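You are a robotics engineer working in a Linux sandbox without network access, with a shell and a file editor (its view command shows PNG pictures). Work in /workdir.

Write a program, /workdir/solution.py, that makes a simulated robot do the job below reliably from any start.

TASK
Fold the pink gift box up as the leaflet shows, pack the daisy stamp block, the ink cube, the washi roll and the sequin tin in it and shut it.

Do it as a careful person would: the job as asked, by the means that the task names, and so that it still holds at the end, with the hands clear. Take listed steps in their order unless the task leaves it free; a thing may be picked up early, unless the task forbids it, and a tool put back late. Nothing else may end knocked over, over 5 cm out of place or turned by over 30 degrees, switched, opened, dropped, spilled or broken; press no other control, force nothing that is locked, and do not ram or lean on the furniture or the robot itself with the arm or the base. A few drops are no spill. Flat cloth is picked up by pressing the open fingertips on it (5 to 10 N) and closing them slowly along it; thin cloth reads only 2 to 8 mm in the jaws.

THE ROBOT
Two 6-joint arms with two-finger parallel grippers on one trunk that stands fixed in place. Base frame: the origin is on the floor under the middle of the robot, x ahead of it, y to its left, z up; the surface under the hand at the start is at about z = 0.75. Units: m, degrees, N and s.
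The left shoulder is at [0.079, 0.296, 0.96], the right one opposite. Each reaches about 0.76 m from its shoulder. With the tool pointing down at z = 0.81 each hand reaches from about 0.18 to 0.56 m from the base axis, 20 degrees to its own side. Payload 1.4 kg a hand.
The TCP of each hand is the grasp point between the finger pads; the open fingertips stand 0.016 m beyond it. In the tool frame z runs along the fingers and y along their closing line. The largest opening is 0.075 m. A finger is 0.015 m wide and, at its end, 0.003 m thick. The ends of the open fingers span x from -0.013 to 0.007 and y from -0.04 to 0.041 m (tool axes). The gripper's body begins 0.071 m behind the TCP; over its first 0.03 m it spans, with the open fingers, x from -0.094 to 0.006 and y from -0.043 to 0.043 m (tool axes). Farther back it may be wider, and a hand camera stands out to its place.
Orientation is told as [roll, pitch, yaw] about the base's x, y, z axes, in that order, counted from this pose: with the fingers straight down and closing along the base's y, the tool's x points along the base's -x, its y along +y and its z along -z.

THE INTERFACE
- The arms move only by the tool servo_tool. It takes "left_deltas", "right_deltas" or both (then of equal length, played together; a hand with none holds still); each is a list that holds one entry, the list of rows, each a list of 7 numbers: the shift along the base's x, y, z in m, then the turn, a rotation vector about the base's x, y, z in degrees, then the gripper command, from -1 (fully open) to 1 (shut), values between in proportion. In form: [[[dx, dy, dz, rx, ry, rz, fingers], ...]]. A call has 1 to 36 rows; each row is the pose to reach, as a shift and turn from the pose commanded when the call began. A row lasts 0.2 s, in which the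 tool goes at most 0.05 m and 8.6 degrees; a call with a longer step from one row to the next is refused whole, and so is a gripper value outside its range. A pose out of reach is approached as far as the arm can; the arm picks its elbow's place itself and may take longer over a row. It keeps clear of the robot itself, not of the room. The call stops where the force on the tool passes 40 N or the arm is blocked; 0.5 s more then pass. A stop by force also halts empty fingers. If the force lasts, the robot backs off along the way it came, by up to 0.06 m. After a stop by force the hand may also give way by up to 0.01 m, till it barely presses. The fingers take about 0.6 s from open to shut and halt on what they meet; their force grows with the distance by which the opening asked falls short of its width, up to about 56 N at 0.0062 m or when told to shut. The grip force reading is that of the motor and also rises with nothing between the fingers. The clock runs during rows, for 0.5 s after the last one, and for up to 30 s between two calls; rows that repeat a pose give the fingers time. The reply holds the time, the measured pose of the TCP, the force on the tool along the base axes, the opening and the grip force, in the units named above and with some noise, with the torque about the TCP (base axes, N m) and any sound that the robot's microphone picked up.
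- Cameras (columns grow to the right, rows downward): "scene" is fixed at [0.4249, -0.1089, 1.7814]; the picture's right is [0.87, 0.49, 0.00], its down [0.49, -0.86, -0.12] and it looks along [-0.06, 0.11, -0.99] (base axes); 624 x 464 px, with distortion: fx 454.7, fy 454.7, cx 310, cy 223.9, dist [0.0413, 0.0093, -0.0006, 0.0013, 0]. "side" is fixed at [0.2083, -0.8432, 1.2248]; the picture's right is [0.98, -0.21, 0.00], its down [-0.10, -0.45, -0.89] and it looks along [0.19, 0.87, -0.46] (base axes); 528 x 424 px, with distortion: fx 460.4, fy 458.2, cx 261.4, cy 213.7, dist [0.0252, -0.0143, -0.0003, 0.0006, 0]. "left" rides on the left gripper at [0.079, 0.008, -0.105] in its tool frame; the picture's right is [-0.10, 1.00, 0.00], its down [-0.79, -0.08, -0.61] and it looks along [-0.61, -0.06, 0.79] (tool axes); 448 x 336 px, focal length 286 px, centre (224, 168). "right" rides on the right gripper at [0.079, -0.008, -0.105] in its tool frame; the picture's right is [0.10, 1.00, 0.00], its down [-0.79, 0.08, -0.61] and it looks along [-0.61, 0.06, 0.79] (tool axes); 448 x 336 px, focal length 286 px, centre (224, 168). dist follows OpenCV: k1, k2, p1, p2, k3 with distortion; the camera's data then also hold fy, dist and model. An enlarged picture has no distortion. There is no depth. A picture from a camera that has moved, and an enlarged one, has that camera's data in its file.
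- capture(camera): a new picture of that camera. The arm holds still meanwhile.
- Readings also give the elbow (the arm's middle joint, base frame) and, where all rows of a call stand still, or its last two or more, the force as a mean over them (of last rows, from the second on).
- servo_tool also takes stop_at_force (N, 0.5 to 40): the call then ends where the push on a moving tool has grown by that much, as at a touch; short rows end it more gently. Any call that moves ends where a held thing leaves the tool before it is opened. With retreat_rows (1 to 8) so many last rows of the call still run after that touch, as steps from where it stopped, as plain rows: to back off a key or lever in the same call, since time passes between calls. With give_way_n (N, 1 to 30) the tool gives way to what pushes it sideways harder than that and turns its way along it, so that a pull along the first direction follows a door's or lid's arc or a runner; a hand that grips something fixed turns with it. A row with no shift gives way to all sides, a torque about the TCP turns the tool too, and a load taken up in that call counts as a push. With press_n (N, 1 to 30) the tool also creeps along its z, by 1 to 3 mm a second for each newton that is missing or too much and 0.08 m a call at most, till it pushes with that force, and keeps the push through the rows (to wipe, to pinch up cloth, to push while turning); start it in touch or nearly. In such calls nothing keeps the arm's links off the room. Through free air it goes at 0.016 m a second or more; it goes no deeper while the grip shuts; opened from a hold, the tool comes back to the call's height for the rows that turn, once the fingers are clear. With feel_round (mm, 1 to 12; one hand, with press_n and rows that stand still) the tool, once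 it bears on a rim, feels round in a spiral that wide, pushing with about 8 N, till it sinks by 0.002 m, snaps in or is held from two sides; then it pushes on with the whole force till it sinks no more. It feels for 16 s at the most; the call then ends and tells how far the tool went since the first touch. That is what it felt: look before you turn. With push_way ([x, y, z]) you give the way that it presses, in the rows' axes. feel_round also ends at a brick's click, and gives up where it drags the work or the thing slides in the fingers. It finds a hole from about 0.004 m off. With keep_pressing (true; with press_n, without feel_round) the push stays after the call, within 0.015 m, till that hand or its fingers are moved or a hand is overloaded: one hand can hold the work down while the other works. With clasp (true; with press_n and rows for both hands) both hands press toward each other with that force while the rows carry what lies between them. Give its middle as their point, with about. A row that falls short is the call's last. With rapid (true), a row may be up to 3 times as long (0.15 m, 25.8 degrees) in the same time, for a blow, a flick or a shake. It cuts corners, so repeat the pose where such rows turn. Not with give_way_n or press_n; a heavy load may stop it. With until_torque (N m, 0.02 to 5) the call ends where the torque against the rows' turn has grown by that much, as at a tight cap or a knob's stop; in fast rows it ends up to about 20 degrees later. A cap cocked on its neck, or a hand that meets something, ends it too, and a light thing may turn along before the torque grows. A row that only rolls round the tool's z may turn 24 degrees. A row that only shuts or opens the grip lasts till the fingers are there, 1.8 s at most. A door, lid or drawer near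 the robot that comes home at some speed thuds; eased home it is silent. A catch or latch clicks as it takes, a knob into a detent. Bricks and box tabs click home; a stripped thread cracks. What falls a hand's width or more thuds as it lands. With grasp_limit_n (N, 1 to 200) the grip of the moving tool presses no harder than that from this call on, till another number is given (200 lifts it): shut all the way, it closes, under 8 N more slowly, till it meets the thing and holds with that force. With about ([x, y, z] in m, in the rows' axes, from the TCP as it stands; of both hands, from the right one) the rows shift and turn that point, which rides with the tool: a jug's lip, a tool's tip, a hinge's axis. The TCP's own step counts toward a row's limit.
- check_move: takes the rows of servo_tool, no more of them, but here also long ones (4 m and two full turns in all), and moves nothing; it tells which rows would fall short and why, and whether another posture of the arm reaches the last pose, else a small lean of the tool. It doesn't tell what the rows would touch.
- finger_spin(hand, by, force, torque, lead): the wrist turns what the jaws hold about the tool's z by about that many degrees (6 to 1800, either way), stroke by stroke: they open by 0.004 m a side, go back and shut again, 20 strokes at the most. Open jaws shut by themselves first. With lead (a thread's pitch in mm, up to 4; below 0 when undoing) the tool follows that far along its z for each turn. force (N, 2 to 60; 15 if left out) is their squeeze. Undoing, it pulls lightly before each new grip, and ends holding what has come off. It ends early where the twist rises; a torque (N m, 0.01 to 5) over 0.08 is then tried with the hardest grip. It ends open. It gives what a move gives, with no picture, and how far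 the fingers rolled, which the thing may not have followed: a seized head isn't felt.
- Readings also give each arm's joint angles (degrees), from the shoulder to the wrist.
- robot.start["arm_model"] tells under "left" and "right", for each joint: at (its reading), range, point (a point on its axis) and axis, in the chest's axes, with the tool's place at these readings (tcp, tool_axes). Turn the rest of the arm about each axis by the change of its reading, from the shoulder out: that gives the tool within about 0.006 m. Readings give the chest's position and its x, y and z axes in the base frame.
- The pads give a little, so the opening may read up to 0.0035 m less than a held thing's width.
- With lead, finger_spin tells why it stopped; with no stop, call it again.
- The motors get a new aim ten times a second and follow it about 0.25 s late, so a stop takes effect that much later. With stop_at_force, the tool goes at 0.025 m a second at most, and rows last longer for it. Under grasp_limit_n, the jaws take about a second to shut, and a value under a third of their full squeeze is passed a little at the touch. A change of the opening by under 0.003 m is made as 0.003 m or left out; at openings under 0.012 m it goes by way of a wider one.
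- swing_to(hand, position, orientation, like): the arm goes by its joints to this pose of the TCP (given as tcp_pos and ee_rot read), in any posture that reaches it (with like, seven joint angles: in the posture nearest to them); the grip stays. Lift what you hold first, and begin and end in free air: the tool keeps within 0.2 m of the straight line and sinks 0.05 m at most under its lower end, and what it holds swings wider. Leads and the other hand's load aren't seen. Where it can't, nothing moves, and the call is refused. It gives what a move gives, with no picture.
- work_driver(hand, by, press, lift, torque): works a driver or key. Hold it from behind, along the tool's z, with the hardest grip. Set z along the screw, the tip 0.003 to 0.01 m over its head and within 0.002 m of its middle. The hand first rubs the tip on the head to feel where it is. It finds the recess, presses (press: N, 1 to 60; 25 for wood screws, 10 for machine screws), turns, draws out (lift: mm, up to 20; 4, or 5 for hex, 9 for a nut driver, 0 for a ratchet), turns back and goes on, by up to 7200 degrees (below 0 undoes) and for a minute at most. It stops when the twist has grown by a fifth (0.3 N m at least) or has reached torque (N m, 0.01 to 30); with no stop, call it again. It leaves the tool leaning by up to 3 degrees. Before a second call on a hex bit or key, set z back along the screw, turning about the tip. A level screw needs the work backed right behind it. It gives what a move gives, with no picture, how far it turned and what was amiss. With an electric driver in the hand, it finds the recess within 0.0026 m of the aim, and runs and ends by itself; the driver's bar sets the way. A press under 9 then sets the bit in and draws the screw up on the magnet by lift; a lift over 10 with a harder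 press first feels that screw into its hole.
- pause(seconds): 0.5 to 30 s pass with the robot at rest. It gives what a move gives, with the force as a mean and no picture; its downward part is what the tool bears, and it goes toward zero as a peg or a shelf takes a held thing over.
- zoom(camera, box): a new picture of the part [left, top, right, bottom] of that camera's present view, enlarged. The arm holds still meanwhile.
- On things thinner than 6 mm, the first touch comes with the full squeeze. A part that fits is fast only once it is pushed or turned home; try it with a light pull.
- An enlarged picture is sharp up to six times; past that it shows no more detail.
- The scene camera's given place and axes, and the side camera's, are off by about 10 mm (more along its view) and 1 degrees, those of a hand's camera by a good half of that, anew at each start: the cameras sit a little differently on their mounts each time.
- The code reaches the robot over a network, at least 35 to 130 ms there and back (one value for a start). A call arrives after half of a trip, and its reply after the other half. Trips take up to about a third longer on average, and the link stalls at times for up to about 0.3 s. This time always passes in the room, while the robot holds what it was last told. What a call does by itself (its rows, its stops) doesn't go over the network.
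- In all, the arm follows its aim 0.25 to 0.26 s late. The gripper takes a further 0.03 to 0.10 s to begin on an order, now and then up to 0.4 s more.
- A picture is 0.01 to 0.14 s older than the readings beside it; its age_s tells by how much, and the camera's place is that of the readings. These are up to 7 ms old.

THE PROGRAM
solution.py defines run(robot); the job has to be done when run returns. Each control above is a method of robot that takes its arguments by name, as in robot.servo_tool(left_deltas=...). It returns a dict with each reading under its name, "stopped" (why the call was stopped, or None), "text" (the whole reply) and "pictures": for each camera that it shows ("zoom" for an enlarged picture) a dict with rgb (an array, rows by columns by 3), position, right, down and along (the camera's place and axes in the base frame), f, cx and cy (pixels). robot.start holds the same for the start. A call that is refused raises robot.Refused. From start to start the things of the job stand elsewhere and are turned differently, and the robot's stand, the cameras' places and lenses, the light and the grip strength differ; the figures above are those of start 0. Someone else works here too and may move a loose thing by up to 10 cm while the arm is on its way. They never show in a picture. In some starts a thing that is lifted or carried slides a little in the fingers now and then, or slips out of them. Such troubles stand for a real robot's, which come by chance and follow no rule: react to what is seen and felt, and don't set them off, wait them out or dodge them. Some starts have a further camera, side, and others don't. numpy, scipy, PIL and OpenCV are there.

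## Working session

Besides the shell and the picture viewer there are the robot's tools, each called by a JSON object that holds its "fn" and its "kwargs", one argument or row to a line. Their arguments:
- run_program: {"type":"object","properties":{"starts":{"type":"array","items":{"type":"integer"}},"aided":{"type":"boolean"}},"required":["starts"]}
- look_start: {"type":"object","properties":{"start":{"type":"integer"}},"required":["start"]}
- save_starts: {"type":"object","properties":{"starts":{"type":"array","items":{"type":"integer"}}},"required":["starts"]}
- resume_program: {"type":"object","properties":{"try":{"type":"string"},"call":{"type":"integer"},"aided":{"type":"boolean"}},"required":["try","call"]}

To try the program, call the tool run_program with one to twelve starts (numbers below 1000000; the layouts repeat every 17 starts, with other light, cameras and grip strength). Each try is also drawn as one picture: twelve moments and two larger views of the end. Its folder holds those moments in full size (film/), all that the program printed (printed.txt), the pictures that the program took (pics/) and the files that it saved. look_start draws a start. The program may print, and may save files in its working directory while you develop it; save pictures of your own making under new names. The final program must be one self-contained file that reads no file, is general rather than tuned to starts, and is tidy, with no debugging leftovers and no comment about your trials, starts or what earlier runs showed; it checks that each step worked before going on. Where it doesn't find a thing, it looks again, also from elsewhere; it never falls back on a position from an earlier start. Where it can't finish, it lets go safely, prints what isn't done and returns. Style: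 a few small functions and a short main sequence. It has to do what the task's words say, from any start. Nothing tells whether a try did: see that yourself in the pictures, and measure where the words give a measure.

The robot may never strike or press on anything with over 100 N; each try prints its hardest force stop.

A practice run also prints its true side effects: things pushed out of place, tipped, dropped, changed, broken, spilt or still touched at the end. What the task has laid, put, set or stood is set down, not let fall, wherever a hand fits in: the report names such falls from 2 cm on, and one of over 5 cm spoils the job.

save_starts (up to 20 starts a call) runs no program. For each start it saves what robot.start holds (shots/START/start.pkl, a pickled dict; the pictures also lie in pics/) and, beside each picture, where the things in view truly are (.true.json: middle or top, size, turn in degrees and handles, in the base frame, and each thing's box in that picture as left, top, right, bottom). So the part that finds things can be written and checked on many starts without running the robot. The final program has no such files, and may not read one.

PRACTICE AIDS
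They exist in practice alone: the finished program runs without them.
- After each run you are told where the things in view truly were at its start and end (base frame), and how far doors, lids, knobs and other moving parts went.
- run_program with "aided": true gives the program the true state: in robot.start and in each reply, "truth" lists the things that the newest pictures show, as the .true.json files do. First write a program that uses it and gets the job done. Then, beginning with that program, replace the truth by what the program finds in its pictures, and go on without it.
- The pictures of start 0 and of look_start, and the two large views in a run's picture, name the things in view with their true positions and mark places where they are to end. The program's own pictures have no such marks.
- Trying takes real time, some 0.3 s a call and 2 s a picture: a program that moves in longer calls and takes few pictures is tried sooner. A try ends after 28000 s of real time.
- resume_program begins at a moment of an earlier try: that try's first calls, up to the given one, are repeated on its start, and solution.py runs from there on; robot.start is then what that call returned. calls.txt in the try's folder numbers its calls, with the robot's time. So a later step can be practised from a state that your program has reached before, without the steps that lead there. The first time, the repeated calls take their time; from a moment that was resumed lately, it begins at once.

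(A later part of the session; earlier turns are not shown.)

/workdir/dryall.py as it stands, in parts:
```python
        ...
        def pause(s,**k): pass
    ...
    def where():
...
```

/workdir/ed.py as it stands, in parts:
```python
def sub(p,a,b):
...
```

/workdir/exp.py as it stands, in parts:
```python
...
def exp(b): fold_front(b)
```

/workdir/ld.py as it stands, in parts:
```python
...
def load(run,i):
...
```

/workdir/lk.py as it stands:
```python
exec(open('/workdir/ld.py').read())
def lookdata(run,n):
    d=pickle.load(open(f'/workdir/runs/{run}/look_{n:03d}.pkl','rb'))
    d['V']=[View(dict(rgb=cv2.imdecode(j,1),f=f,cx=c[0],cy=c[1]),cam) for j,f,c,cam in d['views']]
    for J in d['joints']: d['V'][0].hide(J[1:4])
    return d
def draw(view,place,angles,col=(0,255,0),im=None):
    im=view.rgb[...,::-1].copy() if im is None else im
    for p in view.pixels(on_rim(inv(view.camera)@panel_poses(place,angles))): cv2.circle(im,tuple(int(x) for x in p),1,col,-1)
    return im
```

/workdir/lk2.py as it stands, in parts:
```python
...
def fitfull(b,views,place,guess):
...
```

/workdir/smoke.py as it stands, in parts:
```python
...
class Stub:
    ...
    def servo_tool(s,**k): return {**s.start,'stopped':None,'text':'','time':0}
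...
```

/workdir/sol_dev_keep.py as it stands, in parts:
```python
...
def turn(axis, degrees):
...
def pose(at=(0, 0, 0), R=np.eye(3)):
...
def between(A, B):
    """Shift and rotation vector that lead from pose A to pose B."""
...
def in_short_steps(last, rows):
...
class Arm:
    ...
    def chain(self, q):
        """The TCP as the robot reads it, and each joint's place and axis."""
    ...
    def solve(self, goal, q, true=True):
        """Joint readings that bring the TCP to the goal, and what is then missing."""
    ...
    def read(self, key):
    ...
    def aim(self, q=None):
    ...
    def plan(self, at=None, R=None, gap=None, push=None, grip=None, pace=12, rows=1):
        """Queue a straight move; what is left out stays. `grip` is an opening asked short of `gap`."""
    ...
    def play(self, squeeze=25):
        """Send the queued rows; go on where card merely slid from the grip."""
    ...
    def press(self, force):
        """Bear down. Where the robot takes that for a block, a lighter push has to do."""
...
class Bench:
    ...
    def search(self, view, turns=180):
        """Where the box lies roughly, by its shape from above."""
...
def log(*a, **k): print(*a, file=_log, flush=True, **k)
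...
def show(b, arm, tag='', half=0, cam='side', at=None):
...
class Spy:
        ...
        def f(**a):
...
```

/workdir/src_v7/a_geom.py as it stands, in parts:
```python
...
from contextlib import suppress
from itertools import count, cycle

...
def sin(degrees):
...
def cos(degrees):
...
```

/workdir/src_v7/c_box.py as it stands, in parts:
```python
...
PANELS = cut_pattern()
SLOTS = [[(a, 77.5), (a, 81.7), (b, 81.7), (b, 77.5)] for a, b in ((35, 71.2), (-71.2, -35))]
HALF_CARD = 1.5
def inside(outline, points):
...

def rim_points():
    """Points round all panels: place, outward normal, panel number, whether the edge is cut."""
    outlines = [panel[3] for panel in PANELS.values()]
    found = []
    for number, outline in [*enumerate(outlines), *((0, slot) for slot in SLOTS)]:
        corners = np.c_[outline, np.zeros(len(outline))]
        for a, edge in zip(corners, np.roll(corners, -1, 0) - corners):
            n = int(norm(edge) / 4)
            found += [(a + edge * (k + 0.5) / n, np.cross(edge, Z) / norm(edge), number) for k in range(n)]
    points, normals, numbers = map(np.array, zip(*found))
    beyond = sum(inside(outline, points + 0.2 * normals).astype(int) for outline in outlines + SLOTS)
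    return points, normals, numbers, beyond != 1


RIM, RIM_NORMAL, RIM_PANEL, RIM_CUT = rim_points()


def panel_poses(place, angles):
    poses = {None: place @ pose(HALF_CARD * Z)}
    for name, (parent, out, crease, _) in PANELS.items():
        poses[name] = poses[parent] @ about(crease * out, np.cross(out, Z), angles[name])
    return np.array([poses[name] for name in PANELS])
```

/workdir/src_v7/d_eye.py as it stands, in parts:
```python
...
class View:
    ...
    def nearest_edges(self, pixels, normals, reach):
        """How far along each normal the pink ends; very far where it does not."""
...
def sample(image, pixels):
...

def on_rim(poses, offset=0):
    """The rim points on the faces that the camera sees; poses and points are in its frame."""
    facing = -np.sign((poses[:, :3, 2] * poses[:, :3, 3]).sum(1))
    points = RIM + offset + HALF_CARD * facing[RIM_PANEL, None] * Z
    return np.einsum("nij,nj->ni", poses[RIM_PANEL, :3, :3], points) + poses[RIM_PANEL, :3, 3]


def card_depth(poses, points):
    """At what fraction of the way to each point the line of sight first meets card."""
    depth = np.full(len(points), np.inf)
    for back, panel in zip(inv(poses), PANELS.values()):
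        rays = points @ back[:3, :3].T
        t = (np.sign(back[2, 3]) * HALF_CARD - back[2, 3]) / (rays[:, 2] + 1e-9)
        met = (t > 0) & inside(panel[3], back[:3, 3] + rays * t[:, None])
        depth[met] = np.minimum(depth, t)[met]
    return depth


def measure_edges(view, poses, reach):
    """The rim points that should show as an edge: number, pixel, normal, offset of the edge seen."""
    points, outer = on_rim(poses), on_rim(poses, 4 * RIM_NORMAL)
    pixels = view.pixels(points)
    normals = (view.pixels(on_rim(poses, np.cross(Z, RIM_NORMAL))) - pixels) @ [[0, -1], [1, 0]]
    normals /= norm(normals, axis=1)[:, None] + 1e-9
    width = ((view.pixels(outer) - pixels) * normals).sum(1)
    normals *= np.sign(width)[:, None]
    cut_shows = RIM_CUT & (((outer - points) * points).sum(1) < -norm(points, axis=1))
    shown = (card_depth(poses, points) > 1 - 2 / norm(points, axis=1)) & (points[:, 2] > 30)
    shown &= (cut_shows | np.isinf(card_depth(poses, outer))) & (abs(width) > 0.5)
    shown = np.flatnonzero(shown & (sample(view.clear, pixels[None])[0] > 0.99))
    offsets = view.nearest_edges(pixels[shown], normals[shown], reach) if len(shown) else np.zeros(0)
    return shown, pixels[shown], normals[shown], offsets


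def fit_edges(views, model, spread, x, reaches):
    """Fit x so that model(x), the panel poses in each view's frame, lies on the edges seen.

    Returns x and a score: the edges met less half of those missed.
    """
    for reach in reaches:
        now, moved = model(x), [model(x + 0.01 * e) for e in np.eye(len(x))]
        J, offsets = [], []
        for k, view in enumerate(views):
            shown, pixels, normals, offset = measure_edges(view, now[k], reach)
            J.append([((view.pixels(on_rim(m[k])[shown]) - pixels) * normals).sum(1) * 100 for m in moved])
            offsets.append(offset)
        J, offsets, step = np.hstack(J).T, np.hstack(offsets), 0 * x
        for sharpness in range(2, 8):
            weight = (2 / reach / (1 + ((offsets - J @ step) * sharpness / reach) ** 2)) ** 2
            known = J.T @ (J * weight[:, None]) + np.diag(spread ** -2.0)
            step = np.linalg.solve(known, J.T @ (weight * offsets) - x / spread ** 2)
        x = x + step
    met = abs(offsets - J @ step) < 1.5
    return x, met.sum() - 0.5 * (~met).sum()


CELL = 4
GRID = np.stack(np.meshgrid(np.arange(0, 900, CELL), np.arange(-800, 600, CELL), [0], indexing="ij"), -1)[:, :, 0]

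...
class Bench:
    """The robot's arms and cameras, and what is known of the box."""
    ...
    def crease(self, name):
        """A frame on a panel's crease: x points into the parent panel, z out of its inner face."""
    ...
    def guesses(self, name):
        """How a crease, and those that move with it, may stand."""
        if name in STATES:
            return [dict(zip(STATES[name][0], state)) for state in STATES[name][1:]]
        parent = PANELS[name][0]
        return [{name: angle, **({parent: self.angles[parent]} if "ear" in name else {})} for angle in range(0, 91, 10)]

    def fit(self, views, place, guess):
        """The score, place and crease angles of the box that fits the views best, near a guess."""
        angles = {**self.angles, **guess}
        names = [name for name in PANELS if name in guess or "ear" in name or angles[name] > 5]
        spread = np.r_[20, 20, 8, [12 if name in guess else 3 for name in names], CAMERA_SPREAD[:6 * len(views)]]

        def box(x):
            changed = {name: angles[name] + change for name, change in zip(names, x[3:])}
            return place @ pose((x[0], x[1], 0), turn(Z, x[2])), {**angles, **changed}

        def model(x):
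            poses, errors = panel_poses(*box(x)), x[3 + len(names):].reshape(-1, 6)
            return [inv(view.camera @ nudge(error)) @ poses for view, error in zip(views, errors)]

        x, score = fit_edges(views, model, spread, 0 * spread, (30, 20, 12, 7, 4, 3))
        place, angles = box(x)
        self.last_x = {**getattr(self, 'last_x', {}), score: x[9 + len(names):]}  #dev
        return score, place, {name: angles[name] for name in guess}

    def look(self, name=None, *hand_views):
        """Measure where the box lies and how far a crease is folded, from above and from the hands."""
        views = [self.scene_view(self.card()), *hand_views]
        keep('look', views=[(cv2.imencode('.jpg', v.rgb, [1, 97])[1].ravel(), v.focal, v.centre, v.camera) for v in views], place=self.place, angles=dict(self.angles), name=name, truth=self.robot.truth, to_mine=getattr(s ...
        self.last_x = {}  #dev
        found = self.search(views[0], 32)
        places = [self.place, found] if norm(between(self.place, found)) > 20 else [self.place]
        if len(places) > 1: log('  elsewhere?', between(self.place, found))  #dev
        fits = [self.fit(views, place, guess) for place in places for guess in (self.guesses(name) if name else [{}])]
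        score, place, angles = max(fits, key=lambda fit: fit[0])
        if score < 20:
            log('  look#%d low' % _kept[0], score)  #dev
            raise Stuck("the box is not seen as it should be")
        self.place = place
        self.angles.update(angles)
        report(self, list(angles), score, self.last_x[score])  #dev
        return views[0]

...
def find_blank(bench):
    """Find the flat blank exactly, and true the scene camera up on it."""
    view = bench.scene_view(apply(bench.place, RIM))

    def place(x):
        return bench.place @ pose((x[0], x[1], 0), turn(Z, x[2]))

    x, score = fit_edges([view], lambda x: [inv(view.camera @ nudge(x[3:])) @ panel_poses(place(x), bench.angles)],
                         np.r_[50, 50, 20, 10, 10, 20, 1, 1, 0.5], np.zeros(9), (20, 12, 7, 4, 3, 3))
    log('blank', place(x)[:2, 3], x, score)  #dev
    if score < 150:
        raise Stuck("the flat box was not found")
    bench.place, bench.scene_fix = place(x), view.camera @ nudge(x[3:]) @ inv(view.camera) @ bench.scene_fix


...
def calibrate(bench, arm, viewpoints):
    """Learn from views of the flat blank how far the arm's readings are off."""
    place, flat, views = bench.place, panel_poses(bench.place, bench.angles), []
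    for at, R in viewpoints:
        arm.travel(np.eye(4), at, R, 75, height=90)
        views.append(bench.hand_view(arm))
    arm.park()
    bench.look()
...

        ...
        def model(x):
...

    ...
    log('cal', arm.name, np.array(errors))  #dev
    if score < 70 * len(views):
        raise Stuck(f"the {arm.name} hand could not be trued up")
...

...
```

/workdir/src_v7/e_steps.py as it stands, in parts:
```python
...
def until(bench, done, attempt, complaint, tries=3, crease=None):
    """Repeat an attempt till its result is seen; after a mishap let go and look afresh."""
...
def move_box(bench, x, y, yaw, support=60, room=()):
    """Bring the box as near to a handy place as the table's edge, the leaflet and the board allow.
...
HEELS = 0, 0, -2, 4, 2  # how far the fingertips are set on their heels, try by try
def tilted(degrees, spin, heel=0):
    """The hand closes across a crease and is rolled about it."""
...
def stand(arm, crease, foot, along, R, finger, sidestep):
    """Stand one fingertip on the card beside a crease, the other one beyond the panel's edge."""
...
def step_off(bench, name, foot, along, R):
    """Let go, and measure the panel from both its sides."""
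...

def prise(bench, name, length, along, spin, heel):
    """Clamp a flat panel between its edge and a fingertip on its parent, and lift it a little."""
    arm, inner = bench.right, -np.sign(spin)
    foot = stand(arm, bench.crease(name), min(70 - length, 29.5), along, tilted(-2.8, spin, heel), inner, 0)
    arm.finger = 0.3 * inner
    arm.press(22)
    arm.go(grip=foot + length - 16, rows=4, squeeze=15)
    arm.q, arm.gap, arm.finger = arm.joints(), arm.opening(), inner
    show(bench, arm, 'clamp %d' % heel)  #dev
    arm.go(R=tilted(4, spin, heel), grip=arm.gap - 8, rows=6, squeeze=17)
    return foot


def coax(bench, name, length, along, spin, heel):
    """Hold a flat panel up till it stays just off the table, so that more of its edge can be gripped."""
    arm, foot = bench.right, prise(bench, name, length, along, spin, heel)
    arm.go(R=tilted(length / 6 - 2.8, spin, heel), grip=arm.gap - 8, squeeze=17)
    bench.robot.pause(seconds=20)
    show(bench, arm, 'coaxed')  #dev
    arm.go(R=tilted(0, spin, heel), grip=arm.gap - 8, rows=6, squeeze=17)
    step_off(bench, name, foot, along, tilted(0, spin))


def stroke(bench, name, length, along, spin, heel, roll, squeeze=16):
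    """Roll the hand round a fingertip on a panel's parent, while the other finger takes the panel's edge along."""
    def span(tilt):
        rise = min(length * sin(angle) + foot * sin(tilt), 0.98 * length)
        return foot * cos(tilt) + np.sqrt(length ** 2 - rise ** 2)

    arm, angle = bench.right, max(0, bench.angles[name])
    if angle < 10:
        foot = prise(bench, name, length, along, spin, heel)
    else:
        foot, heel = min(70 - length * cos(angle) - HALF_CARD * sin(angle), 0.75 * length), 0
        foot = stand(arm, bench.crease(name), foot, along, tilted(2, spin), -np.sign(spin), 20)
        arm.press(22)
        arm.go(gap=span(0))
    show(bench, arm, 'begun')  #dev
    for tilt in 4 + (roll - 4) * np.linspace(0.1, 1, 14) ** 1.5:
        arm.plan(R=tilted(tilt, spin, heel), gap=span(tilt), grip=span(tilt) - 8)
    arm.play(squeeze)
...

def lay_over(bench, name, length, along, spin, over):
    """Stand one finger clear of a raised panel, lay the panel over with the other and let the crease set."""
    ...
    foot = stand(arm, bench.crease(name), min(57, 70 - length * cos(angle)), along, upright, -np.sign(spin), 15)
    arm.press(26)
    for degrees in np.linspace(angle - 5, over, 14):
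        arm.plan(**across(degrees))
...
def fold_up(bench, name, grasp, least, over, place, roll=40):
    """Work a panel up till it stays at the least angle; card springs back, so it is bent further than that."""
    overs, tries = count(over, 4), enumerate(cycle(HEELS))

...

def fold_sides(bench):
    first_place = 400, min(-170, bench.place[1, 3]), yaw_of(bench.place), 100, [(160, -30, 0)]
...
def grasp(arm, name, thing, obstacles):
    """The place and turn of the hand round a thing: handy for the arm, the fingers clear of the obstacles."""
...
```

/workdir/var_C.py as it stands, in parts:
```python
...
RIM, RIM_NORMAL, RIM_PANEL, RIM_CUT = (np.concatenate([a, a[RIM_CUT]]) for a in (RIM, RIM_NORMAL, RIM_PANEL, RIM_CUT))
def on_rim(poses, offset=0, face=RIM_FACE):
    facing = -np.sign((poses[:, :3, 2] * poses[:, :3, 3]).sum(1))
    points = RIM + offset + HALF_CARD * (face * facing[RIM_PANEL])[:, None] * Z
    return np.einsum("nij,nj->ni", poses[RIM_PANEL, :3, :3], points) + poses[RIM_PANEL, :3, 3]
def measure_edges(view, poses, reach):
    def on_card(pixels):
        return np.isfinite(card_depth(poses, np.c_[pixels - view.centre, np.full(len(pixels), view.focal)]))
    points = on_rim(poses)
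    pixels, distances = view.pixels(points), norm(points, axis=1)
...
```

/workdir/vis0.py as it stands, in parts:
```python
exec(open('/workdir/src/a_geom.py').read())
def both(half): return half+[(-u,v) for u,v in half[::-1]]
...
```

{"fn": "resume_program", "kwargs": {
  "try": "112_start44",
  "call": 218
}}

```text
start 44: the program ran to its end; ended at 463 s after 19 calls; force stops 0; side effects: none; picture: runs/119_start44/film.png
truly, at the start (base frame, m): pink gift box middle [0.477, -0.131, 0.751], turned 176.0 degrees; daisy stamp block middle [0.346, 0.18, 0.768], turned 109.0 degrees; pink gift box inside top [0.477, -0.133, 0.753], turned 176.0 degrees; ink cube middle [0.326, 0.258, 0.768], turned 99.0 degrees; washi roll middle [0.433, 0.203, 0.768], turned -75.0 degrees; sequin tin middle [0.413, 0.281, 0.767], turned 115.0 degrees; pink gift box right side middle [0.357, -0.123, 0.751], turned to 0.0 degrees (shut 90.0, open 0.0); pink gift box right front ear middle [0.365, -0.011, 0.751], turned to -0.0 degrees (shut 90.0, open 0.0); order board middle [0.38, 0.231, 0.754], turned 105.0 degrees; pink gift box right back ear middle [0.349, -0.233, 0.751], turned to 0.0 degrees (shut 90.0, open 0.0); pink gift box front wall middle [0.485, -0.021, 0.751], turned to -0.0 degrees (shut 90.0, open 0.0); pink gift box wall top middle [0.487, 0.006, 0.751], turned to -0.0 degrees (shut 90.0, open 0.0); pink gift box inner wall middle [0.489, 0.033, 0.751], turned to 0.0 degrees (shut 90.0, open 0.0); pink gift box back wall middle [0.469, -0.242, 0.751], turned to -0.0 degrees (shut 90.0, open 0.0); pink gift box right lid wing middle [0.351, -0.342, 0.751], turned to 0.0 degrees (shut 90.0, open 0.0); pink gift box left side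 middle [0.597, -0.14, 0.751], turned to 0.0 degrees (shut 90.0, open 0.0)
truly, at the end (base frame, m): pink gift box middle [0.386, -0.212, 0.752], turned 168.0 degrees; daisy stamp block middle [0.346, 0.18, 0.768], turned 109.0 degrees; pink gift box inside top [0.386, -0.214, 0.753], turned 168.0 degrees; ink cube middle [0.326, 0.258, 0.768], turned 99.0 degrees; washi roll middle [0.433, 0.203, 0.768], turned -75.0 degrees; sequin tin middle [0.413, 0.281, 0.767], turned 115.0 degrees; pink gift box right front ear middle [0.314, -0.081, 0.775], turned to 0.3 degrees (shut 90.0, open 0.0); pink gift box inner wall middle [0.422, -0.051, 0.752], turned to 0.0 degrees (shut 90.0, open 0.0); pink gift box wall top middle [0.416, -0.078, 0.752], turned to 0.0 degrees (shut 90.0, open 0.0); pink gift box front wall middle [0.41, -0.104, 0.752], turned to 0.0 degrees (shut 90.0, open 0.0); order board middle [0.38, 0.231, 0.754], turned 105.0 degrees; pink gift box right side middle [0.289, -0.191, 0.775], turned to 83.1 degrees (shut 90.0, open 0.0); pink gift box left front ear middle [0.51, -0.125, 0.775], turned to -6.3 degrees (shut 90.0, open 0.0); pink gift box left side middle [0.483, -0.234, 0.776], turned to 85.0 degrees (shut 90.0, open 0.0); pink gift box right back ear middle [0.266, -0.299, 0.775], turned to 0.3 degrees (shut 90.0, open 0.0); pink gift box back wall middle [0.362, -0.321, 0.752], turned to -0.0 degrees (shut 90.0, open 0.0)
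truly, parts that move: pink gift box right side turns from 90 (shut) to 0 (open) degrees: 0 at the start, 0 to 83.1 on the way, 83.1 at the end; pink gift box right front ear turns from 90 (shut) to 0 (open) degrees: -0 at the start, -0 to 0.3 on the way, 0.3 at the end; pink gift box right back ear turns from 90 (shut) to 0 (open) degrees: 0 at the start, 0 to 0.3 on the way, 0.3 at the end; pink gift box front wall turns from 90 (shut) to 0 (open) degrees: -0 at the start, -0 to -0 on the way, 0 at the end; pink gift box wall top turns from 90 (shut) to 0 (open) degrees: -0 at the start, -0 to -0 on the way, 0 at the end; pink gift box inner wall turns from 90 (shut) to 0 (open) degrees: 0 at the start, 0 to 0 on the way, 0 at the end; pink gift box back wall turns from 90 (shut) to 0 (open) degrees: -0 at the start, -0 to -0 on the way, -0 at the end; pink gift box right lid wing turns from 90 (shut) to 0 (open) degrees: 0 at the start, 0 to 0 on the way, 0 at the end
move 432.1 None [0.3301, 0.0416, 0.7786] [11.8, 2.6, 80.3] [0.9, 0.4, 1.0]
6.001 434.7 None [0.3294, 0.0416, 0.7765] [11.8, 2.6, 80.3] [-1.2, -3.1, 9.6]
 tiny 435.4 None [0.3295, 0.0416, 0.7765] [11.8, 2.7, 80.3] [-1.5, -3.0, 10.0]
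10.001 439.8 None [0.3293, 0.0408, 0.7763] [11.8, 2.7, 80.3] [0.1, -1.1, 13.4]
 tiny 440.5 None [0.3293, 0.0408, 0.7763] [11.8, 2.7, 80.3] [-1.6, -0.4, 14.1]
14.001 444.8 None [0.3289, 0.0403, 0.7763] [11.8, 2.8, 80.2] [0.9, 1.0, 17.9]
 tiny 445.6 None [0.3286, 0.0405, 0.7763] [11.8, 2.8, 80.3] [1.2, -0.3, 18.9]
18.001 449.9 None [0.329, 0.0405, 0.7764] [12.0, 3.3, 80.2] [-1.4, -1.5, 22.8]
 tiny 450.6 None [0.329, 0.0401, 0.7764] [12.0, 3.3, 80.2] [0.1, -0.8, 22.7]
22.001 454.9 None [0.3286, 0.0396, 0.7761] [12.0, 3.4, 80.2] [-1.2, -1.6, 27.9]
 tiny 455.7 None [0.3279, 0.039, 0.7754] [12.1, 3.6, 80.2] [-0.5, -1.5, 27.6]
26.001 460.0 None [0.3267, 0.0365, 0.7711] [12.4, 4.3, 80.1] [-0.2, -0.9, 30.5]
 tiny 460.7 None [0.3262, 0.0369, 0.7711] [12.4, 4.3, 80.2] [-1.0, -1.6, 31.2]
```

```bash
cd /workdir && cat > t1.py <<'E'
exec(open('/workdir/ld.py').read())
b=load('112_start44',1); a=b.right; q0=np.array([21.7,30.3,119,42.6,86.5,-58.]); T=a.chain(q0)[0]; L=[]
def mk(tag,f,dup=4,start=None):
    a.q=q0.copy(); a.finger=-1; a.gap=75; a.way=0*a.way; a.trim=0*a.trim; a.push=0*Z; a.frame=pose(R=turn(Z,-11)); a.rows=[]
    a.plan(push=-28*Z); f(); rows=[np.r_[between(T,g),fg].round(2).tolist() for g,fg in in_short_steps(T,a.rows)]
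    rows+=[rows[-1]]*dup; G=a.rows[-1][0]
    back=[np.r_[between(G,g),fg].round(2).tolist() for g,fg in in_short_steps(G,a.rows[::-1]+[(T,-1)])]
    L.append((tag,rows,back,between(a.chain(a.q)[0],T).round(2).tolist()))
R0=lambda:a.aim()[:3,:3]
mk('plain',lambda:0)
mk('above',lambda:0)
mk('gaplast',lambda:a.plan(gap=64),0)
mk('gap',lambda:a.plan(gap=64))
for t in 8,16,24: mk('roll%d'%t,lambda:a.plan(R=turn(Y,t)@R0()))
mk('plain',lambda:0)
open('/workdir/solution.py','w').write('''
import numpy as np
def run(robot):
    def go(tag,rows):
        r=robot.servo_tool(right_deltas=[[list(np.array(x)/[1e3,1e3,1e3,1,1,1,1]) for x in rows]])
        if tag: print(tag,r['time'],str(r['stopped'])[:55],r['right_tcp_pos'],r['right_ee_rot'],r['right_ft_force'])
        return r['stopped']
    for tag,rows,back,undo in %r:
        if tag=='above':
            go('',[[0,0,25,0,0,0,-1]]); rows=np.array([[0,0,12,0,0,0,-1],[0,0,4,0,0,0,-1],[0,0,0,0,0,0,-1]]+rows)-[0,0,25,0,0,0,0]
        if not go(tag,rows): go('',back)
        else: go('',[list(np.array(undo)*t/5)+[-1] for t in range(1,6)])
'''%L)
E
SOL=/workdir/sol_dev_keep.py python3 - < t1.py
```

```text
(no output)
```

{"fn": "resume_program", "kwargs": {
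  "try": "112_start44",
  "call": 218
}}

```text
start 44: the program ran to its end; ended at 472 s after 17 calls; force stops 0; side effects: kit box is still touched; picture: runs/120_start44/film.png
truly, at the start (base frame, m): pink gift box middle [0.477, -0.131, 0.751], turned 176.0 degrees; daisy stamp block middle [0.346, 0.18, 0.768], turned 109.0 degrees; pink gift box inside top [0.477, -0.133, 0.753], turned 176.0 degrees; ink cube middle [0.326, 0.258, 0.768], turned 99.0 degrees; washi roll middle [0.433, 0.203, 0.768], turned -75.0 degrees; sequin tin middle [0.413, 0.281, 0.767], turned 115.0 degrees; pink gift box right side middle [0.357, -0.123, 0.751], turned to 0.0 degrees (shut 90.0, open 0.0); pink gift box right front ear middle [0.365, -0.011, 0.751], turned to -0.0 degrees (shut 90.0, open 0.0); order board middle [0.38, 0.231, 0.754], turned 105.0 degrees; pink gift box right back ear middle [0.349, -0.233, 0.751], turned to 0.0 degrees (shut 90.0, open 0.0); pink gift box front wall middle [0.485, -0.021, 0.751], turned to -0.0 degrees (shut 90.0, open 0.0); pink gift box wall top middle [0.487, 0.006, 0.751], turned to -0.0 degrees (shut 90.0, open 0.0); pink gift box inner wall middle [0.489, 0.033, 0.751], turned to 0.0 degrees (shut 90.0, open 0.0); pink gift box back wall middle [0.469, -0.242, 0.751], turned to -0.0 degrees (shut 90.0, open 0.0); pink gift box right lid wing middle [0.351, -0.342, 0.751], turned to 0.0 degrees (shut 90.0, open 0.0); pink gift box left side middle [0.597, -0.14, 0.751], turned to 0.0 degrees (shut 90.0, open 0.0)
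truly, at the end (base frame, m): pink gift box middle [0.386, -0.213, 0.751], turned 168.0 degrees; daisy stamp block middle [0.346, 0.18, 0.768], turned 109.0 degrees; pink gift box inside top [0.385, -0.215, 0.753], turned 168.0 degrees; ink cube middle [0.326, 0.258, 0.768], turned 99.0 degrees; washi roll middle [0.433, 0.203, 0.768], turned -75.0 degrees; sequin tin middle [0.413, 0.281, 0.767], turned 115.0 degrees; pink gift box right side middle [0.289, -0.192, 0.775], turned to 83.1 degrees (shut 90.0, open 0.0); pink gift box right back ear middle [0.265, -0.299, 0.775], turned to 0.3 degrees (shut 90.0, open 0.0); pink gift box back wall middle [0.362, -0.321, 0.752], turned to 0.0 degrees (shut 90.0, open 0.0); pink gift box right front ear middle [0.313, -0.082, 0.775], turned to 0.3 degrees (shut 90.0, open 0.0); pink gift box front wall middle [0.41, -0.105, 0.752], turned to 0.0 degrees (shut 90.0, open 0.0); pink gift box left side middle [0.482, -0.234, 0.776], turned to 85.0 degrees (shut 90.0, open 0.0); pink gift box wall top middle [0.415, -0.078, 0.752], turned to -0.0 degrees (shut 90.0, open 0.0); pink gift box right lid wing middle [0.231, -0.404, 0.752], turned to 0.0 degrees (shut 90.0, open 0.0); pink gift box left back ear middle [0.461, -0.342, 0.775], turned to -6.2 degrees (shut 90.0, open 0.0); pink gift box lid middle [0.339, -0.424, 0.752], turned to -0.0 degrees (shut 90.0, open 0.0)
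truly, parts that move: pink gift box right side turns from 90 (shut) to 0 (open) degrees: 0 at the start, 0 to 84 on the way, 83.1 at the end; pink gift box right front ear turns from 90 (shut) to 0 (open) degrees: -0 at the start, -0 to 0.3 on the way, 0.3 at the end; pink gift box right back ear turns from 90 (shut) to 0 (open) degrees: 0 at the start, 0 to 0.3 on the way, 0.3 at the end; pink gift box front wall turns from 90 (shut) to 0 (open) degrees: -0 at the start, -0 to -0 on the way, 0 at the end; pink gift box wall top turns from 90 (shut) to 0 (open) degrees: -0 at the start, -0 to -0 on the way, -0 at the end; pink gift box inner wall turns from 90 (shut) to 0 (open) degrees: 0 at the start, 0 to 0 on the way, 0 at the end; pink gift box back wall turns from 90 (shut) to 0 (open) degrees: -0 at the start, -0 to -0 on the way, 0 at the end; pink gift box right lid wing turns from 90 (shut) to 0 (open) degrees: 0 at the start, 0 to 0 on the way, 0 at the end
plain 430.9 stopped in row 11 (right hand): the arm was blocked (ha [0.3086, -0.2301, 0.7751] [12.0, 3.3, 79.7] [0.5, 1.6, 6.0]
above 437.0 stopped in row 14 (right hand): the arm was blocked (ha [0.3046, -0.2311, 0.7762] [12.9, 3.7, 79.7] [0.7, 1.6, 7.0]
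gaplast 441.3 stopped in row 8 (right hand): the arm was blocked (han [0.3088, -0.2321, 0.7762] [13.5, 4.2, 79.9] [-0.1, 0.9, 3.0]
gap 446.3 stopped in row 12 (right hand): the arm was blocked (ha [0.309, -0.2323, 0.7767] [13.9, 4.6, 80.2] [0.4, 0.6, 1.3]
roll8 451.5 stopped in row 13 (right hand): the arm was blocked (ha [0.3082, -0.2313, 0.7855] [22.2, 4.9, 80.6] [-0.4, 0.5, 7.4]
roll16 456.6 None [0.312, -0.231, 0.7901] [30.5, 4.5, 81.2] [0.3, 1.1, 33.2]
roll24 463.5 None [0.3214, -0.23, 0.7979] [38.2, 3.7, 81.2] [1.7, 0.3, 33.6]
plain 470.1 stopped in row 11 (right hand): the arm was blocked (ha [0.3045, -0.2312, 0.7786] [14.8, 5.3, 80.7] [-0.1, 1.6, 6.2]
```

```bash
cd /workdir && cp sol_dev_keep.py solution.py && cat > pr.py <<'E'
import re,glob,sys
for pat in sys.argv[1:]:
  for f in sorted(glob.glob(f'/workdir/runs/{pat}_*/log.txt')):
    o={};pre=''
    for l in open(f):
        if l.startswith('coaxed'): pre+='c'
        if l.startswith('MISHAP'): pre+='!'
        if l.startswith('over'): pre+='o'
        m=re.search(r'look#.*?off \[.*?\] (fs|ns|top|fw|nw|flap) (-?\d+)\((.*?)\)',l)
        if m: o.setdefault(m[1],[]).append(pre+(m[2] if m[3]=='?' else str(round(float(m[3])))));pre=''
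    print(f.split('/')[-2][-2:],' | '.join(k+' '+' '.join(v[:8]) for k,v in o.items()))
E
python3 pr.py 108 111 112; grep -h -B3 "top [0-9]*(" runs/112_start5[168]/log.txt | grep -E "clamp|begun|roll" | cut -c1-150
```

```text
27 fs 30 69 o86 85 | ns 24 40 73 o86 | top 2 19 | fw !32 57 o93 | nw 31 !31 65 o91 | flap 33 66
34 fs 32 68 o85 85 | ns 25 48 74 o87 | top 19 | fw 32 45 75 o95 | nw 31 62 o96 | flap 31 41 76
35 fs 20 34 68 o84 84 | ns 26 40 73 o86 | top 16 | fw !31 35 70 o93 | nw 32 65 o93 | flap 32 61 o68
36 fs 32 69 o85 85 | ns 26 40 74 o87 | top 2 18 | fw 31 35 68 o92 | nw 32 62 o95 | flap 32 60 o70
37 fs 25 40 82 82 | ns 24 34 62 o85 | top 18 | fw !0 c1 24 39 77 o95 | nw 34 68 o93 | flap 30 66
38 fs 33 72 o87 86 | ns !0 c1 26 50 74 o86 | top !18 | fw 31 71 o95 | nw 34 68 o93 | flap 7 37 78
39 fs 4 c5 28 62 o84 84 | ns 26 46 74 o86 | top 19 | fw 30 57 o95 | nw 32 66 o94 | flap 29 66
40 fs 10 34 71 o85 85 | ns 26 51 75 o87 | top 19 | fw 30 45 79 o94 | nw 33 62 o94 | flap 31 59 o71
41 fs 26 48 81 o86 86 | ns 25 42 75 o86 | top 0 17 | fw 1 c3 30 60 o93 | nw 31 67 o95 | flap 33 68
42 fs 11 31 !32 44 82 o86 85 | ns 26 42 74 o87 | top 17 | fw 31 57 o95 | nw 31 62 o92 | flap 34 60 o71
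43 fs 30 69 o86 85 | ns 25 41 75 o87 | top 23 | fw !31 56 o96 | nw 33 62 o94 | flap 34 67
45 fs 30 62 o83 82 | ns 27 43 74 o86 | top 17
44 fs 28 71 o86 o87 87 | ns 26 46 75 o88 | top 8 | fw !0 !0 !0 !0 !0 !0 !0 c1
46 fs 26 38 81 o84 o85 84 | ns 26 47 74 o86 | top 16 | fw 31 51 o91 | nw 32 65 o93 | flap 32 64
47 fs 31 64 o85 85 | ns 26 43 74 o87 | top 0 18 | fw 32 58 o92 | nw 33 67 o93 | flap 32 60 o73
48 fs 31 66 o84 83 | ns 27 51 74 o87 o87 | top !24 | fw 32 61 o93 | nw 32 63 o92 | flap 33 71
49 fs 31 71 o85 85 | ns 24 40 74 o86 | top 17 | fw 32 44 74 o92 | nw 32 65 o95 | flap 31 60 o70
50 fs 28 68 o83 o84 84 | ns 25 38 74 o86 | top 18 | fw 30 54 o94 | nw 32 60 o92 | flap 34 66
51 fs 28 41 83 o86 86 | ns 21 34 61 o83 o84 o85 | top 17 | fw 2 c5 30 36 75 o92 | nw 6 37 76 o93 | flap 33 67
52 fs 21 34 70 o83 o83 o83 !83 o84 | ns 25 40 74 o86 | top 8 22 | fw 31 45 77 o93 | nw 22 51 o94 | flap 30 57 o70
53 fs 25 38 82 o86 86 | ns 22 32 61 o83 o84 o85 | top 16 | fw 5 32 39 73 o94 | nw 0 c1 30 66 o95 | flap 31 66
54 fs 17 31 68 o84 o84 84 | ns 26 38 74 o85 | top 16 | fw 0 c2 30 58 o94 | nw 32 66 o94 | flap 32 72
55 fs 30 71 o86 86 | ns 25 !40 74 !78 o84 !85 | top 18 | fw 19 58 o93 | nw 33 75 o93 | flap 33 67
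62 fs 29 62 o82 o83 o83 o84 o84 84 | ns 25 38 73 o86 | top 19 | fw 30 45 76 o94 | nw 20 53 o91 | flap 32 60 o67
44 fs 29 69 o85 85 | ns 26 41 73 o83 o83 o85 | top 16 | fw 31 62 o94 | nw !0 !0 !0 34 !34 !34 !34 !34
51 fs 27 55 82 o86 85 | ns 22 37 74 o86 | top 2 18 | fw 4 30 36 77 o94 | nw 31 62 o92 | flap 31 61 o72
55 fs 31 69 o85 | ns !0 c1 24 40 !40 73 o82 o82
56 fs 27 59 o83 83 | ns 27 48 74 o87 | top 18 | fw 30 57 o93 | nw 34 65 o95 | flap 32 66
57 fs 25 38 82 o85 85 | ns 25 50 75 o86
58 fs 28 65 o84 84 | ns 24 38 74 o83 | top 19 | fw 30 54 o93 | nw 31 58 o94 | flap 31 64
59 fs 26 37 79 o87 87 | ns 25 47 74 o86 | top 0 18 | fw 33 40 76 o94 | nw 31 63 o93 | flap 32 63
60 fs 27 47 81 o86 86 | ns 24 46 74 o86 | top 19 | fw 30 61 o94 | nw 33 64 o94 | flap 32 72
61 fs 32 81 o87 o89 90 | ns 27 49 74
63 fs 24 46 81 o84 84 | ns 26 45 75 o86
64 fs 30 70 !74 o86 86 | ns 24 36 73 o85 | top 18 | fw 8 10 30 47 75 o93 | nw 32 66 o94 | flap 33 69
71 fs 25 44 81 o86 86 | ns 27 49 74 o86 | top 0 19 | fw 4 27 32 37 62 o91 | nw 34 75 o95 | flap 30 63 o69
clamp 0 r [ 18 -27   4] e [ 2 -2  4] F [-1  1 27] Ty-0.5 o70/13 box [-2  1  1  0  0] 
begun r [ 18 -25   5] e [1 1 5] F [-1  1 24] Ty-0.9 o70/15 box [-2  1  1  0  0] inner:4 top:5
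roll r [ 15 -28   3] e [-2 -2  4] F [ 1  0 27] Ty-0.3 o52/0 box [0 0 1 0 0] inner:-1 top:2
clamp 0 r [ 18 -27   4] e [ 2 -2  4] F [ 1  0 26] Ty-0.3 o70/9 box [-1  2  1  0  0] 
begun r [ 17 -25   4] e [2 0 5] F [-2  1 23] Ty-0.9 o69/14 box [-1  2  1  0  0] inner:3 top:6
roll r [  6 -27   5] e [-9 -2  5] F [-2  0 25] Ty-0.3 o52/1 box [-1  1  1  0  0] ffe:86 inner:14 top:44
roll r [  6 -28   4] e [-9 -3  6] F [-3 -1 24] Ty-0.1 o53/0 box [0 0 1 0 0] ffe:87 inner:-1 top:18
begun r [ 18 -26   5] e [1 0 5] F [-1  1 23] Ty-0.9 o71/15 box [-1  2  1 -1  0] inner:4 top:5
roll r [  9 -25   5] e [-9  0  5] F [-4  0 24] Ty-0.2 o54/3 box [-1  1  1 -1  0] inner:15 top:45
```

```bash
cd /workdir && cat > t1.py <<'E'
exec(open('/workdir/ed.py').read())
span('c_box.py','def rim_points','def panel_poses','''def rim_points():
    """Points round all panels: place, outward normal, panel number, whether the edge is cut, and face.

    Face 1 is the one that a camera sees; cut edges have a rim on the other face, -1, as well.
    """
    outlines = [panel[3] for panel in PANELS.values()]
    found = []
    for number, outline in [*enumerate(outlines), *((0, slot) for slot in SLOTS)]:
        corners = np.c_[outline, np.zeros(len(outline))]
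        for a, edge in zip(corners, np.roll(corners, -1, 0) - corners):
            n, normal = int(norm(edge) / 4), np.cross(edge, Z) / norm(edge)
            found += [(a + edge * (k + 0.5) / n, normal, number, face) for k in range(n) for face in (1, -1)]
    points, normals, numbers, faces = map(np.array, zip(*found))
    cut = sum(inside(outline, points + 0.2 * normals).astype(int) for outline in outlines + SLOTS) != 1
    return (column[cut | (faces > 0)] for column in (points, normals, numbers, cut, faces))


RIM, RIM_NORMAL, RIM_PANEL, RIM_CUT, RIM_FACE = rim_points()


''')
span('d_eye.py','def on_rim','def card_depth','''def on_rim(poses, offset=0, face=RIM_FACE):
    """The rim points of the panels; poses and points are in a camera's frame."""
    facing = -np.sign((poses[:, :3, 2] * poses[:, :3, 3]).sum(1))
    points = RIM + offset + HALF_CARD * np.outer(face * facing[RIM_PANEL], Z)
    return np.einsum("nij,nj->ni", poses[RIM_PANEL, :3, :3], points) + poses[RIM_PANEL, :3, 3]


''')
span('d_eye.py','def measure_edges','CELL = 4','''def measure_edges(view, poses, reach):
    """The rim points where the pink should be seen to end: number, pixel, normal, offset of the edge seen."""
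    def on_card(pixels):
        return np.isfinite(card_depth(poses, np.insert(pixels - view.centre, 2, view.focal, axis=1)))

    points, outer = on_rim(poses), on_rim(poses, RIM_NORMAL)
    pixels, distances = view.pixels(points), norm(points, axis=1)
    cut_shows = RIM_CUT & (((outer - points) * points).sum(1) < -0.25 * distances)
    across = view.pixels(np.where(cut_shows[:, None], on_rim(poses, 0, -RIM_FACE), outer)) - pixels
    normals = (view.pixels(on_rim(poses, np.cross(Z, RIM_NORMAL))) - pixels) @ [[0, -1], [1, 0]]
    normals *= (np.sign((across * normals).sum(1)) / (norm(normals, axis=1) + 1e-9))[:, None]
    shown = (card_depth(poses, points) > 1 - 2 / distances) & (points[:, 2] > 30) & on_card(pixels - 4 * normals)
    shown &= cut_shows | (RIM_FACE > 0) & ~on_card(pixels + 5 * normals)
    shown = np.flatnonzero(shown & (sample(view.clear, pixels[None])[0] > 0.99))
    offsets = view.nearest_edges(pixels[shown], normals[shown], reach) if len(shown) else np.zeros(0)
    return shown, pixels[shown], normals[shown], offsets


def extent(pixels):
    """How much edge these pixels stand for; where they crowd together they count once."""
    return (1 / np.exp(-(cdist(pixels, pixels) / 6) ** 2).sum(1)).sum()


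def fit_edges(views, model, spread, x, reaches):
    """Fit x so that model(x), the panel poses in each view's frame, lies on the edges seen.

    Returns x and a score that weighs the edges met against those missed.
    """
    for reach in reaches:
        now, moved = model(x), [model(x + 0.01 * e) for e in np.eye(len(x))]
        found = []
        for k, view in enumerate(views):
            shown, pixels, normals, offsets = measure_edges(view, now[k], reach)
            J = [((view.pixels(on_rim(m[k])[shown]) - pixels) * normals).sum(1) * 100 for m in moved]
            found.append((np.transpose(J), offsets, pixels + 1e4 * k))
        (J, offsets, pixels), step = map(np.concatenate, zip(*found)), 0 * x
        for sharpness in range(2, 8):
            weight = (2 / reach / (1 + ((offsets - J @ step) * sharpness / reach) ** 2)) ** 2
            known = J.T @ (J * weight[:, None]) + np.diag(spread ** -2.0)
            step = np.linalg.solve(known, J.T @ (weight * offsets) - x / spread ** 2)
        x = x + step
    met = abs(offsets - J @ step) < 1.5
    return x, extent(pixels[met]) - 0.7 * extent(pixels[~met])


''')
sub('d_eye.py','''        parent = PANELS[name][0]
        return [{name: angle, **({parent: self.angles[parent]} if "ear" in name else {})} for angle in range(0, 91, 10)]''','''        side = {PANELS[name][0]: self.angles[PANELS[name][0]]} if name.endswith("ear") else {}
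        return [{name: angle, **side} for angle in range(0, 91, 10)]''')
sub('d_eye.py','if name in guess or "ear" in name or','if name in guess or name.endswith("ear") or')
sub('d_eye.py','if score < 20:','if score < 10:')
sub('d_eye.py','if score < 150:','if score < 70:')
sub('d_eye.py','score < 70 * len(views)','score < 35 * len(views)')
span('e_steps.py','def prise','def lay_over','''def prise(bench, name, length, along, spin, heel):
    """Plan to clamp a flat panel between its edge and a fingertip on its parent, and to lift it a little."""
    arm, inner = bench.right, -np.sign(spin)
    foot = stand(arm, bench.crease(name), min(70 - length, 29.5), along, tilted(-2.8, spin, heel), inner, 0)
    arm.finger = 0.3 * inner
    arm.plan(push=-22 * Z).plan(grip=foot + length - 16, rows=7)
    arm.finger = inner
    arm.plan(R=tilted(4, spin, heel), gap=foot + length, grip=foot + length - 8, rows=6)
    return foot


def coax(bench, name, length, along, spin, heel):
    """Hold a flat panel up till it stays just off the table, so that more of its edge can be gripped."""
    arm, foot = bench.right, prise(bench, name, length, along, spin, heel)
    arm.go(R=tilted(length / 6 - 2.8, spin, heel), grip=arm.gap - 8, squeeze=17)
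    bench.robot.pause(seconds=20)
    show(bench, arm, 'coaxed')  #dev
    arm.go(R=tilted(0, spin, heel), grip=arm.gap - 8, rows=6, squeeze=17)
    step_off(bench, name, foot, along, tilted(0, spin))


def stroke(bench, name, length, along, spin, heel, roll, squeeze=16):
    """Roll the hand round a fingertip on a panel's parent, while the other finger takes the panel's edge along.

    Bearing down and rolling are one move, since a halt under load can be taken for a blocked arm.
    """
    def span(tilt):
        rise = min(length * sin(angle) + foot * sin(tilt), 0.98 * length)
        return foot * cos(tilt) + np.sqrt(length ** 2 - rise ** 2)

    arm, angle = bench.right, max(0, bench.angles[name])
    if angle < 10:
        foot = prise(bench, name, length, along, spin, heel)
    else:
        foot, heel = min(70 - length * cos(angle) - HALF_CARD * sin(angle), 0.75 * length), 0
        foot = stand(arm, bench.crease(name), foot, along, tilted(2, spin), -np.sign(spin), 20)
        arm.plan(push=-22 * Z).plan().plan(gap=span(0), rows=3)
    for tilt in 4 + (roll - 4) * np.linspace(0.1, 1, 14) ** 1.5:
        arm.plan(R=tilted(tilt, spin, heel), gap=span(tilt), grip=span(tilt) - 8)
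    arm.play(squeeze)
    show(bench, arm, 'roll')  #dev
    if angle > 35:
        bench.robot.pause(seconds=8)
    step_off(bench, name, foot, along, tilted(0, spin))


''')
sub('e_steps.py','    arm.press(26)\n','    arm.plan(push=-26 * Z).plan()\n')
span('e_steps.py','    overs, tries = count(over, 4)','def fold_sides','''    tries, laid = enumerate(cycle(HEELS)), 0

    def attempt():
        nonlocal laid
        again, heel = next(tries)
        move_box(bench, *place)
        if again % 2 and bench.angles[name] < 4:
            coax(bench, name, *grasp, heel)
        if bench.angles[name] > grasp[0] + 8:
            lay_over(bench, name, *grasp, over + 3 * min(laid, 2))
            laid += 1
        else:
            stroke(bench, name, *grasp, heel, roll)

    until(bench, lambda: bench.angles[name] > least - 0.4 * laid, attempt, f"the {name} would not stand up", 14, name)


''')
sub('a_geom.py','import count, cycle','import cycle')
E
python3 - < t1.py && PICS=0 ./mk.py 0 7 && python3 - < smoke.py 2>&1 | tail -5; grep -n "count" src/*.py | grep -v "^src/dev" | head; cat > t1.py <<'E'
exec(open('/workdir/lk2.py').read())
rows=[]
for run,n,gs in (('111_start44',6,(70,90)),('111_start44',36,(0,40)),('111_start55',16,(60,80))):
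    d=lookdata(run,n)
    b=Bench.__new__(Bench); b.place=d['place']; b.angles=d['angles']; b.last_x={}
    print([(g[d['name']],int(f[0]),round(f[2][d['name']])) for g in b.guesses(d['name']) for f in [b.fit(d['V'],b.place,g)]])
E
python3 - < t1.py
```

```text
  look#3 [ 369. -196.] -39.1 sc 184 off None fs -1(?) #cam 
  look#4 [ 372. -197.] -39.2 sc 67 off None front -1(?) top 11(?) inner -4(?) #cam 
  look#5 [ 373. -198.] -39.6 sc 44 off None lid -3(?) back 30(?) flap 70(?) #cam 
  look#6 [ 372. -197.] -39.4 sc 30 off None nbe 0(?) ns -3(?) #cam 

src/d_eye.py:84:    """How much edge these pixels stand for; where they crowd together they count once."""
src/d_eye.py:285:    def refit(errors, count, reaches):
src/d_eye.py:287:            return [inv(arm.true_camera(*view.posture, x)) @ flat for view in views[:count]]
src/d_eye.py:288:        errors, score = fit_edges(views[:count], model, ERROR_SPREAD, errors, reaches)
src/d_eye.py:293:    for count in range(3, len(views) + 1):
src/d_eye.py:294:        score, errors = refit(np.array(errors), count, (25, 12, 6, 3))
src/d_eye.py:302:# Log ratios red/green and green/blue, counted from those of the table.
[(0, 50, -19), (10, 19, 10), (20, 19, 20), (30, 23, 30), (40, 25, 40), (50, 59, 72), (60, 69, 77), (70, 69, 78), (80, 67, 78), (90, 56, 94)]
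[(0, 42, 17), (10, 70, 29), (20, 66, 31), (30, 64, 33), (40, 64, 34), (50, 65, 35), (60, 64, 36), (70, 19, 63), (80, 15, 83), (90, 14, 83)]
[(0, 59, 0), (10, 59, 10), (20, 60, 20), (30, 59, 30), (40, 64, 40), (50, 91, 60), (60, 93, 61), (70, 96, 61), (80, 100, 62), (90, 97, 62)]
```

```bash
cd /workdir && sed -i 's/"ear" in name/name.endswith("ear")/' lk2.py && cat > t1.py <<'E'
exec(open('/workdir/lk2.py').read())
rows=[]
for run,n,g in (('111_start44',6,80),('111_start44',36,10),('111_start55',16,80)):
    d=lookdata(run,n)
    b=Bench.__new__(Bench); b.place=d['place']; b.angles=d['angles']; b.last_x={}
    s,(p,a),x,ims,per=fitfull(b,d['V'],b.place,{d['name']:g}); print(s,per,x,[t['tilt'] for t in d['truth'] if t['name']=='pink gift box'])
    rows.append(np.hstack((ims*2)[:3]))
cv2.imwrite('/workdir/v1.png',cv2.resize(np.vstack(rows),None,fx=0.85,fy=0.85))
E
python3 - < t1.py
```

```text
67.18169875996394 [(np.int64(260), np.int64(39)), (np.int64(20), np.int64(118)), (np.int64(47), np.int64(50))] [-3.3  2.   0.2 -2.2 -0.5  0.3  0.2  0.2 -0.1 -0.4  0.   0.  -0.  -0.  -0.6 -0.3  0.2  0.  -0.1 -0.1  1.3 -1.6  0.9  0.6  0.3  0.1] [0]
70.81120450132767 [(np.int64(362), np.int64(128)), (np.int64(35), np.int64(31)), (np.int64(35), np.int64(69))] [ 3.5 -0.   0.2  0.2  0.  -0.   1.8 -0.   1.1 19.2 -1.9 -0.   1.   0.4 -0.4  0.   0.   0.  -0.   0.5  0.7 -0.  -0.2  0.1 -0.1 -1.8 -1.8  1.4  0.4 -0.5 -0.1] [0]
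100.76125237385651 [(np.int64(260), np.int64(121)), (np.int64(121), np.int64(54))] [ 32.3  -0.3  -1.9   0.1   0.8  -0.3 -17.8   0.1  -2.1   0.   -0.3   0.    0.    0.    0.   -0.4   0.4  -0.1  -0.1  -0.1  -0.1] [0]
```

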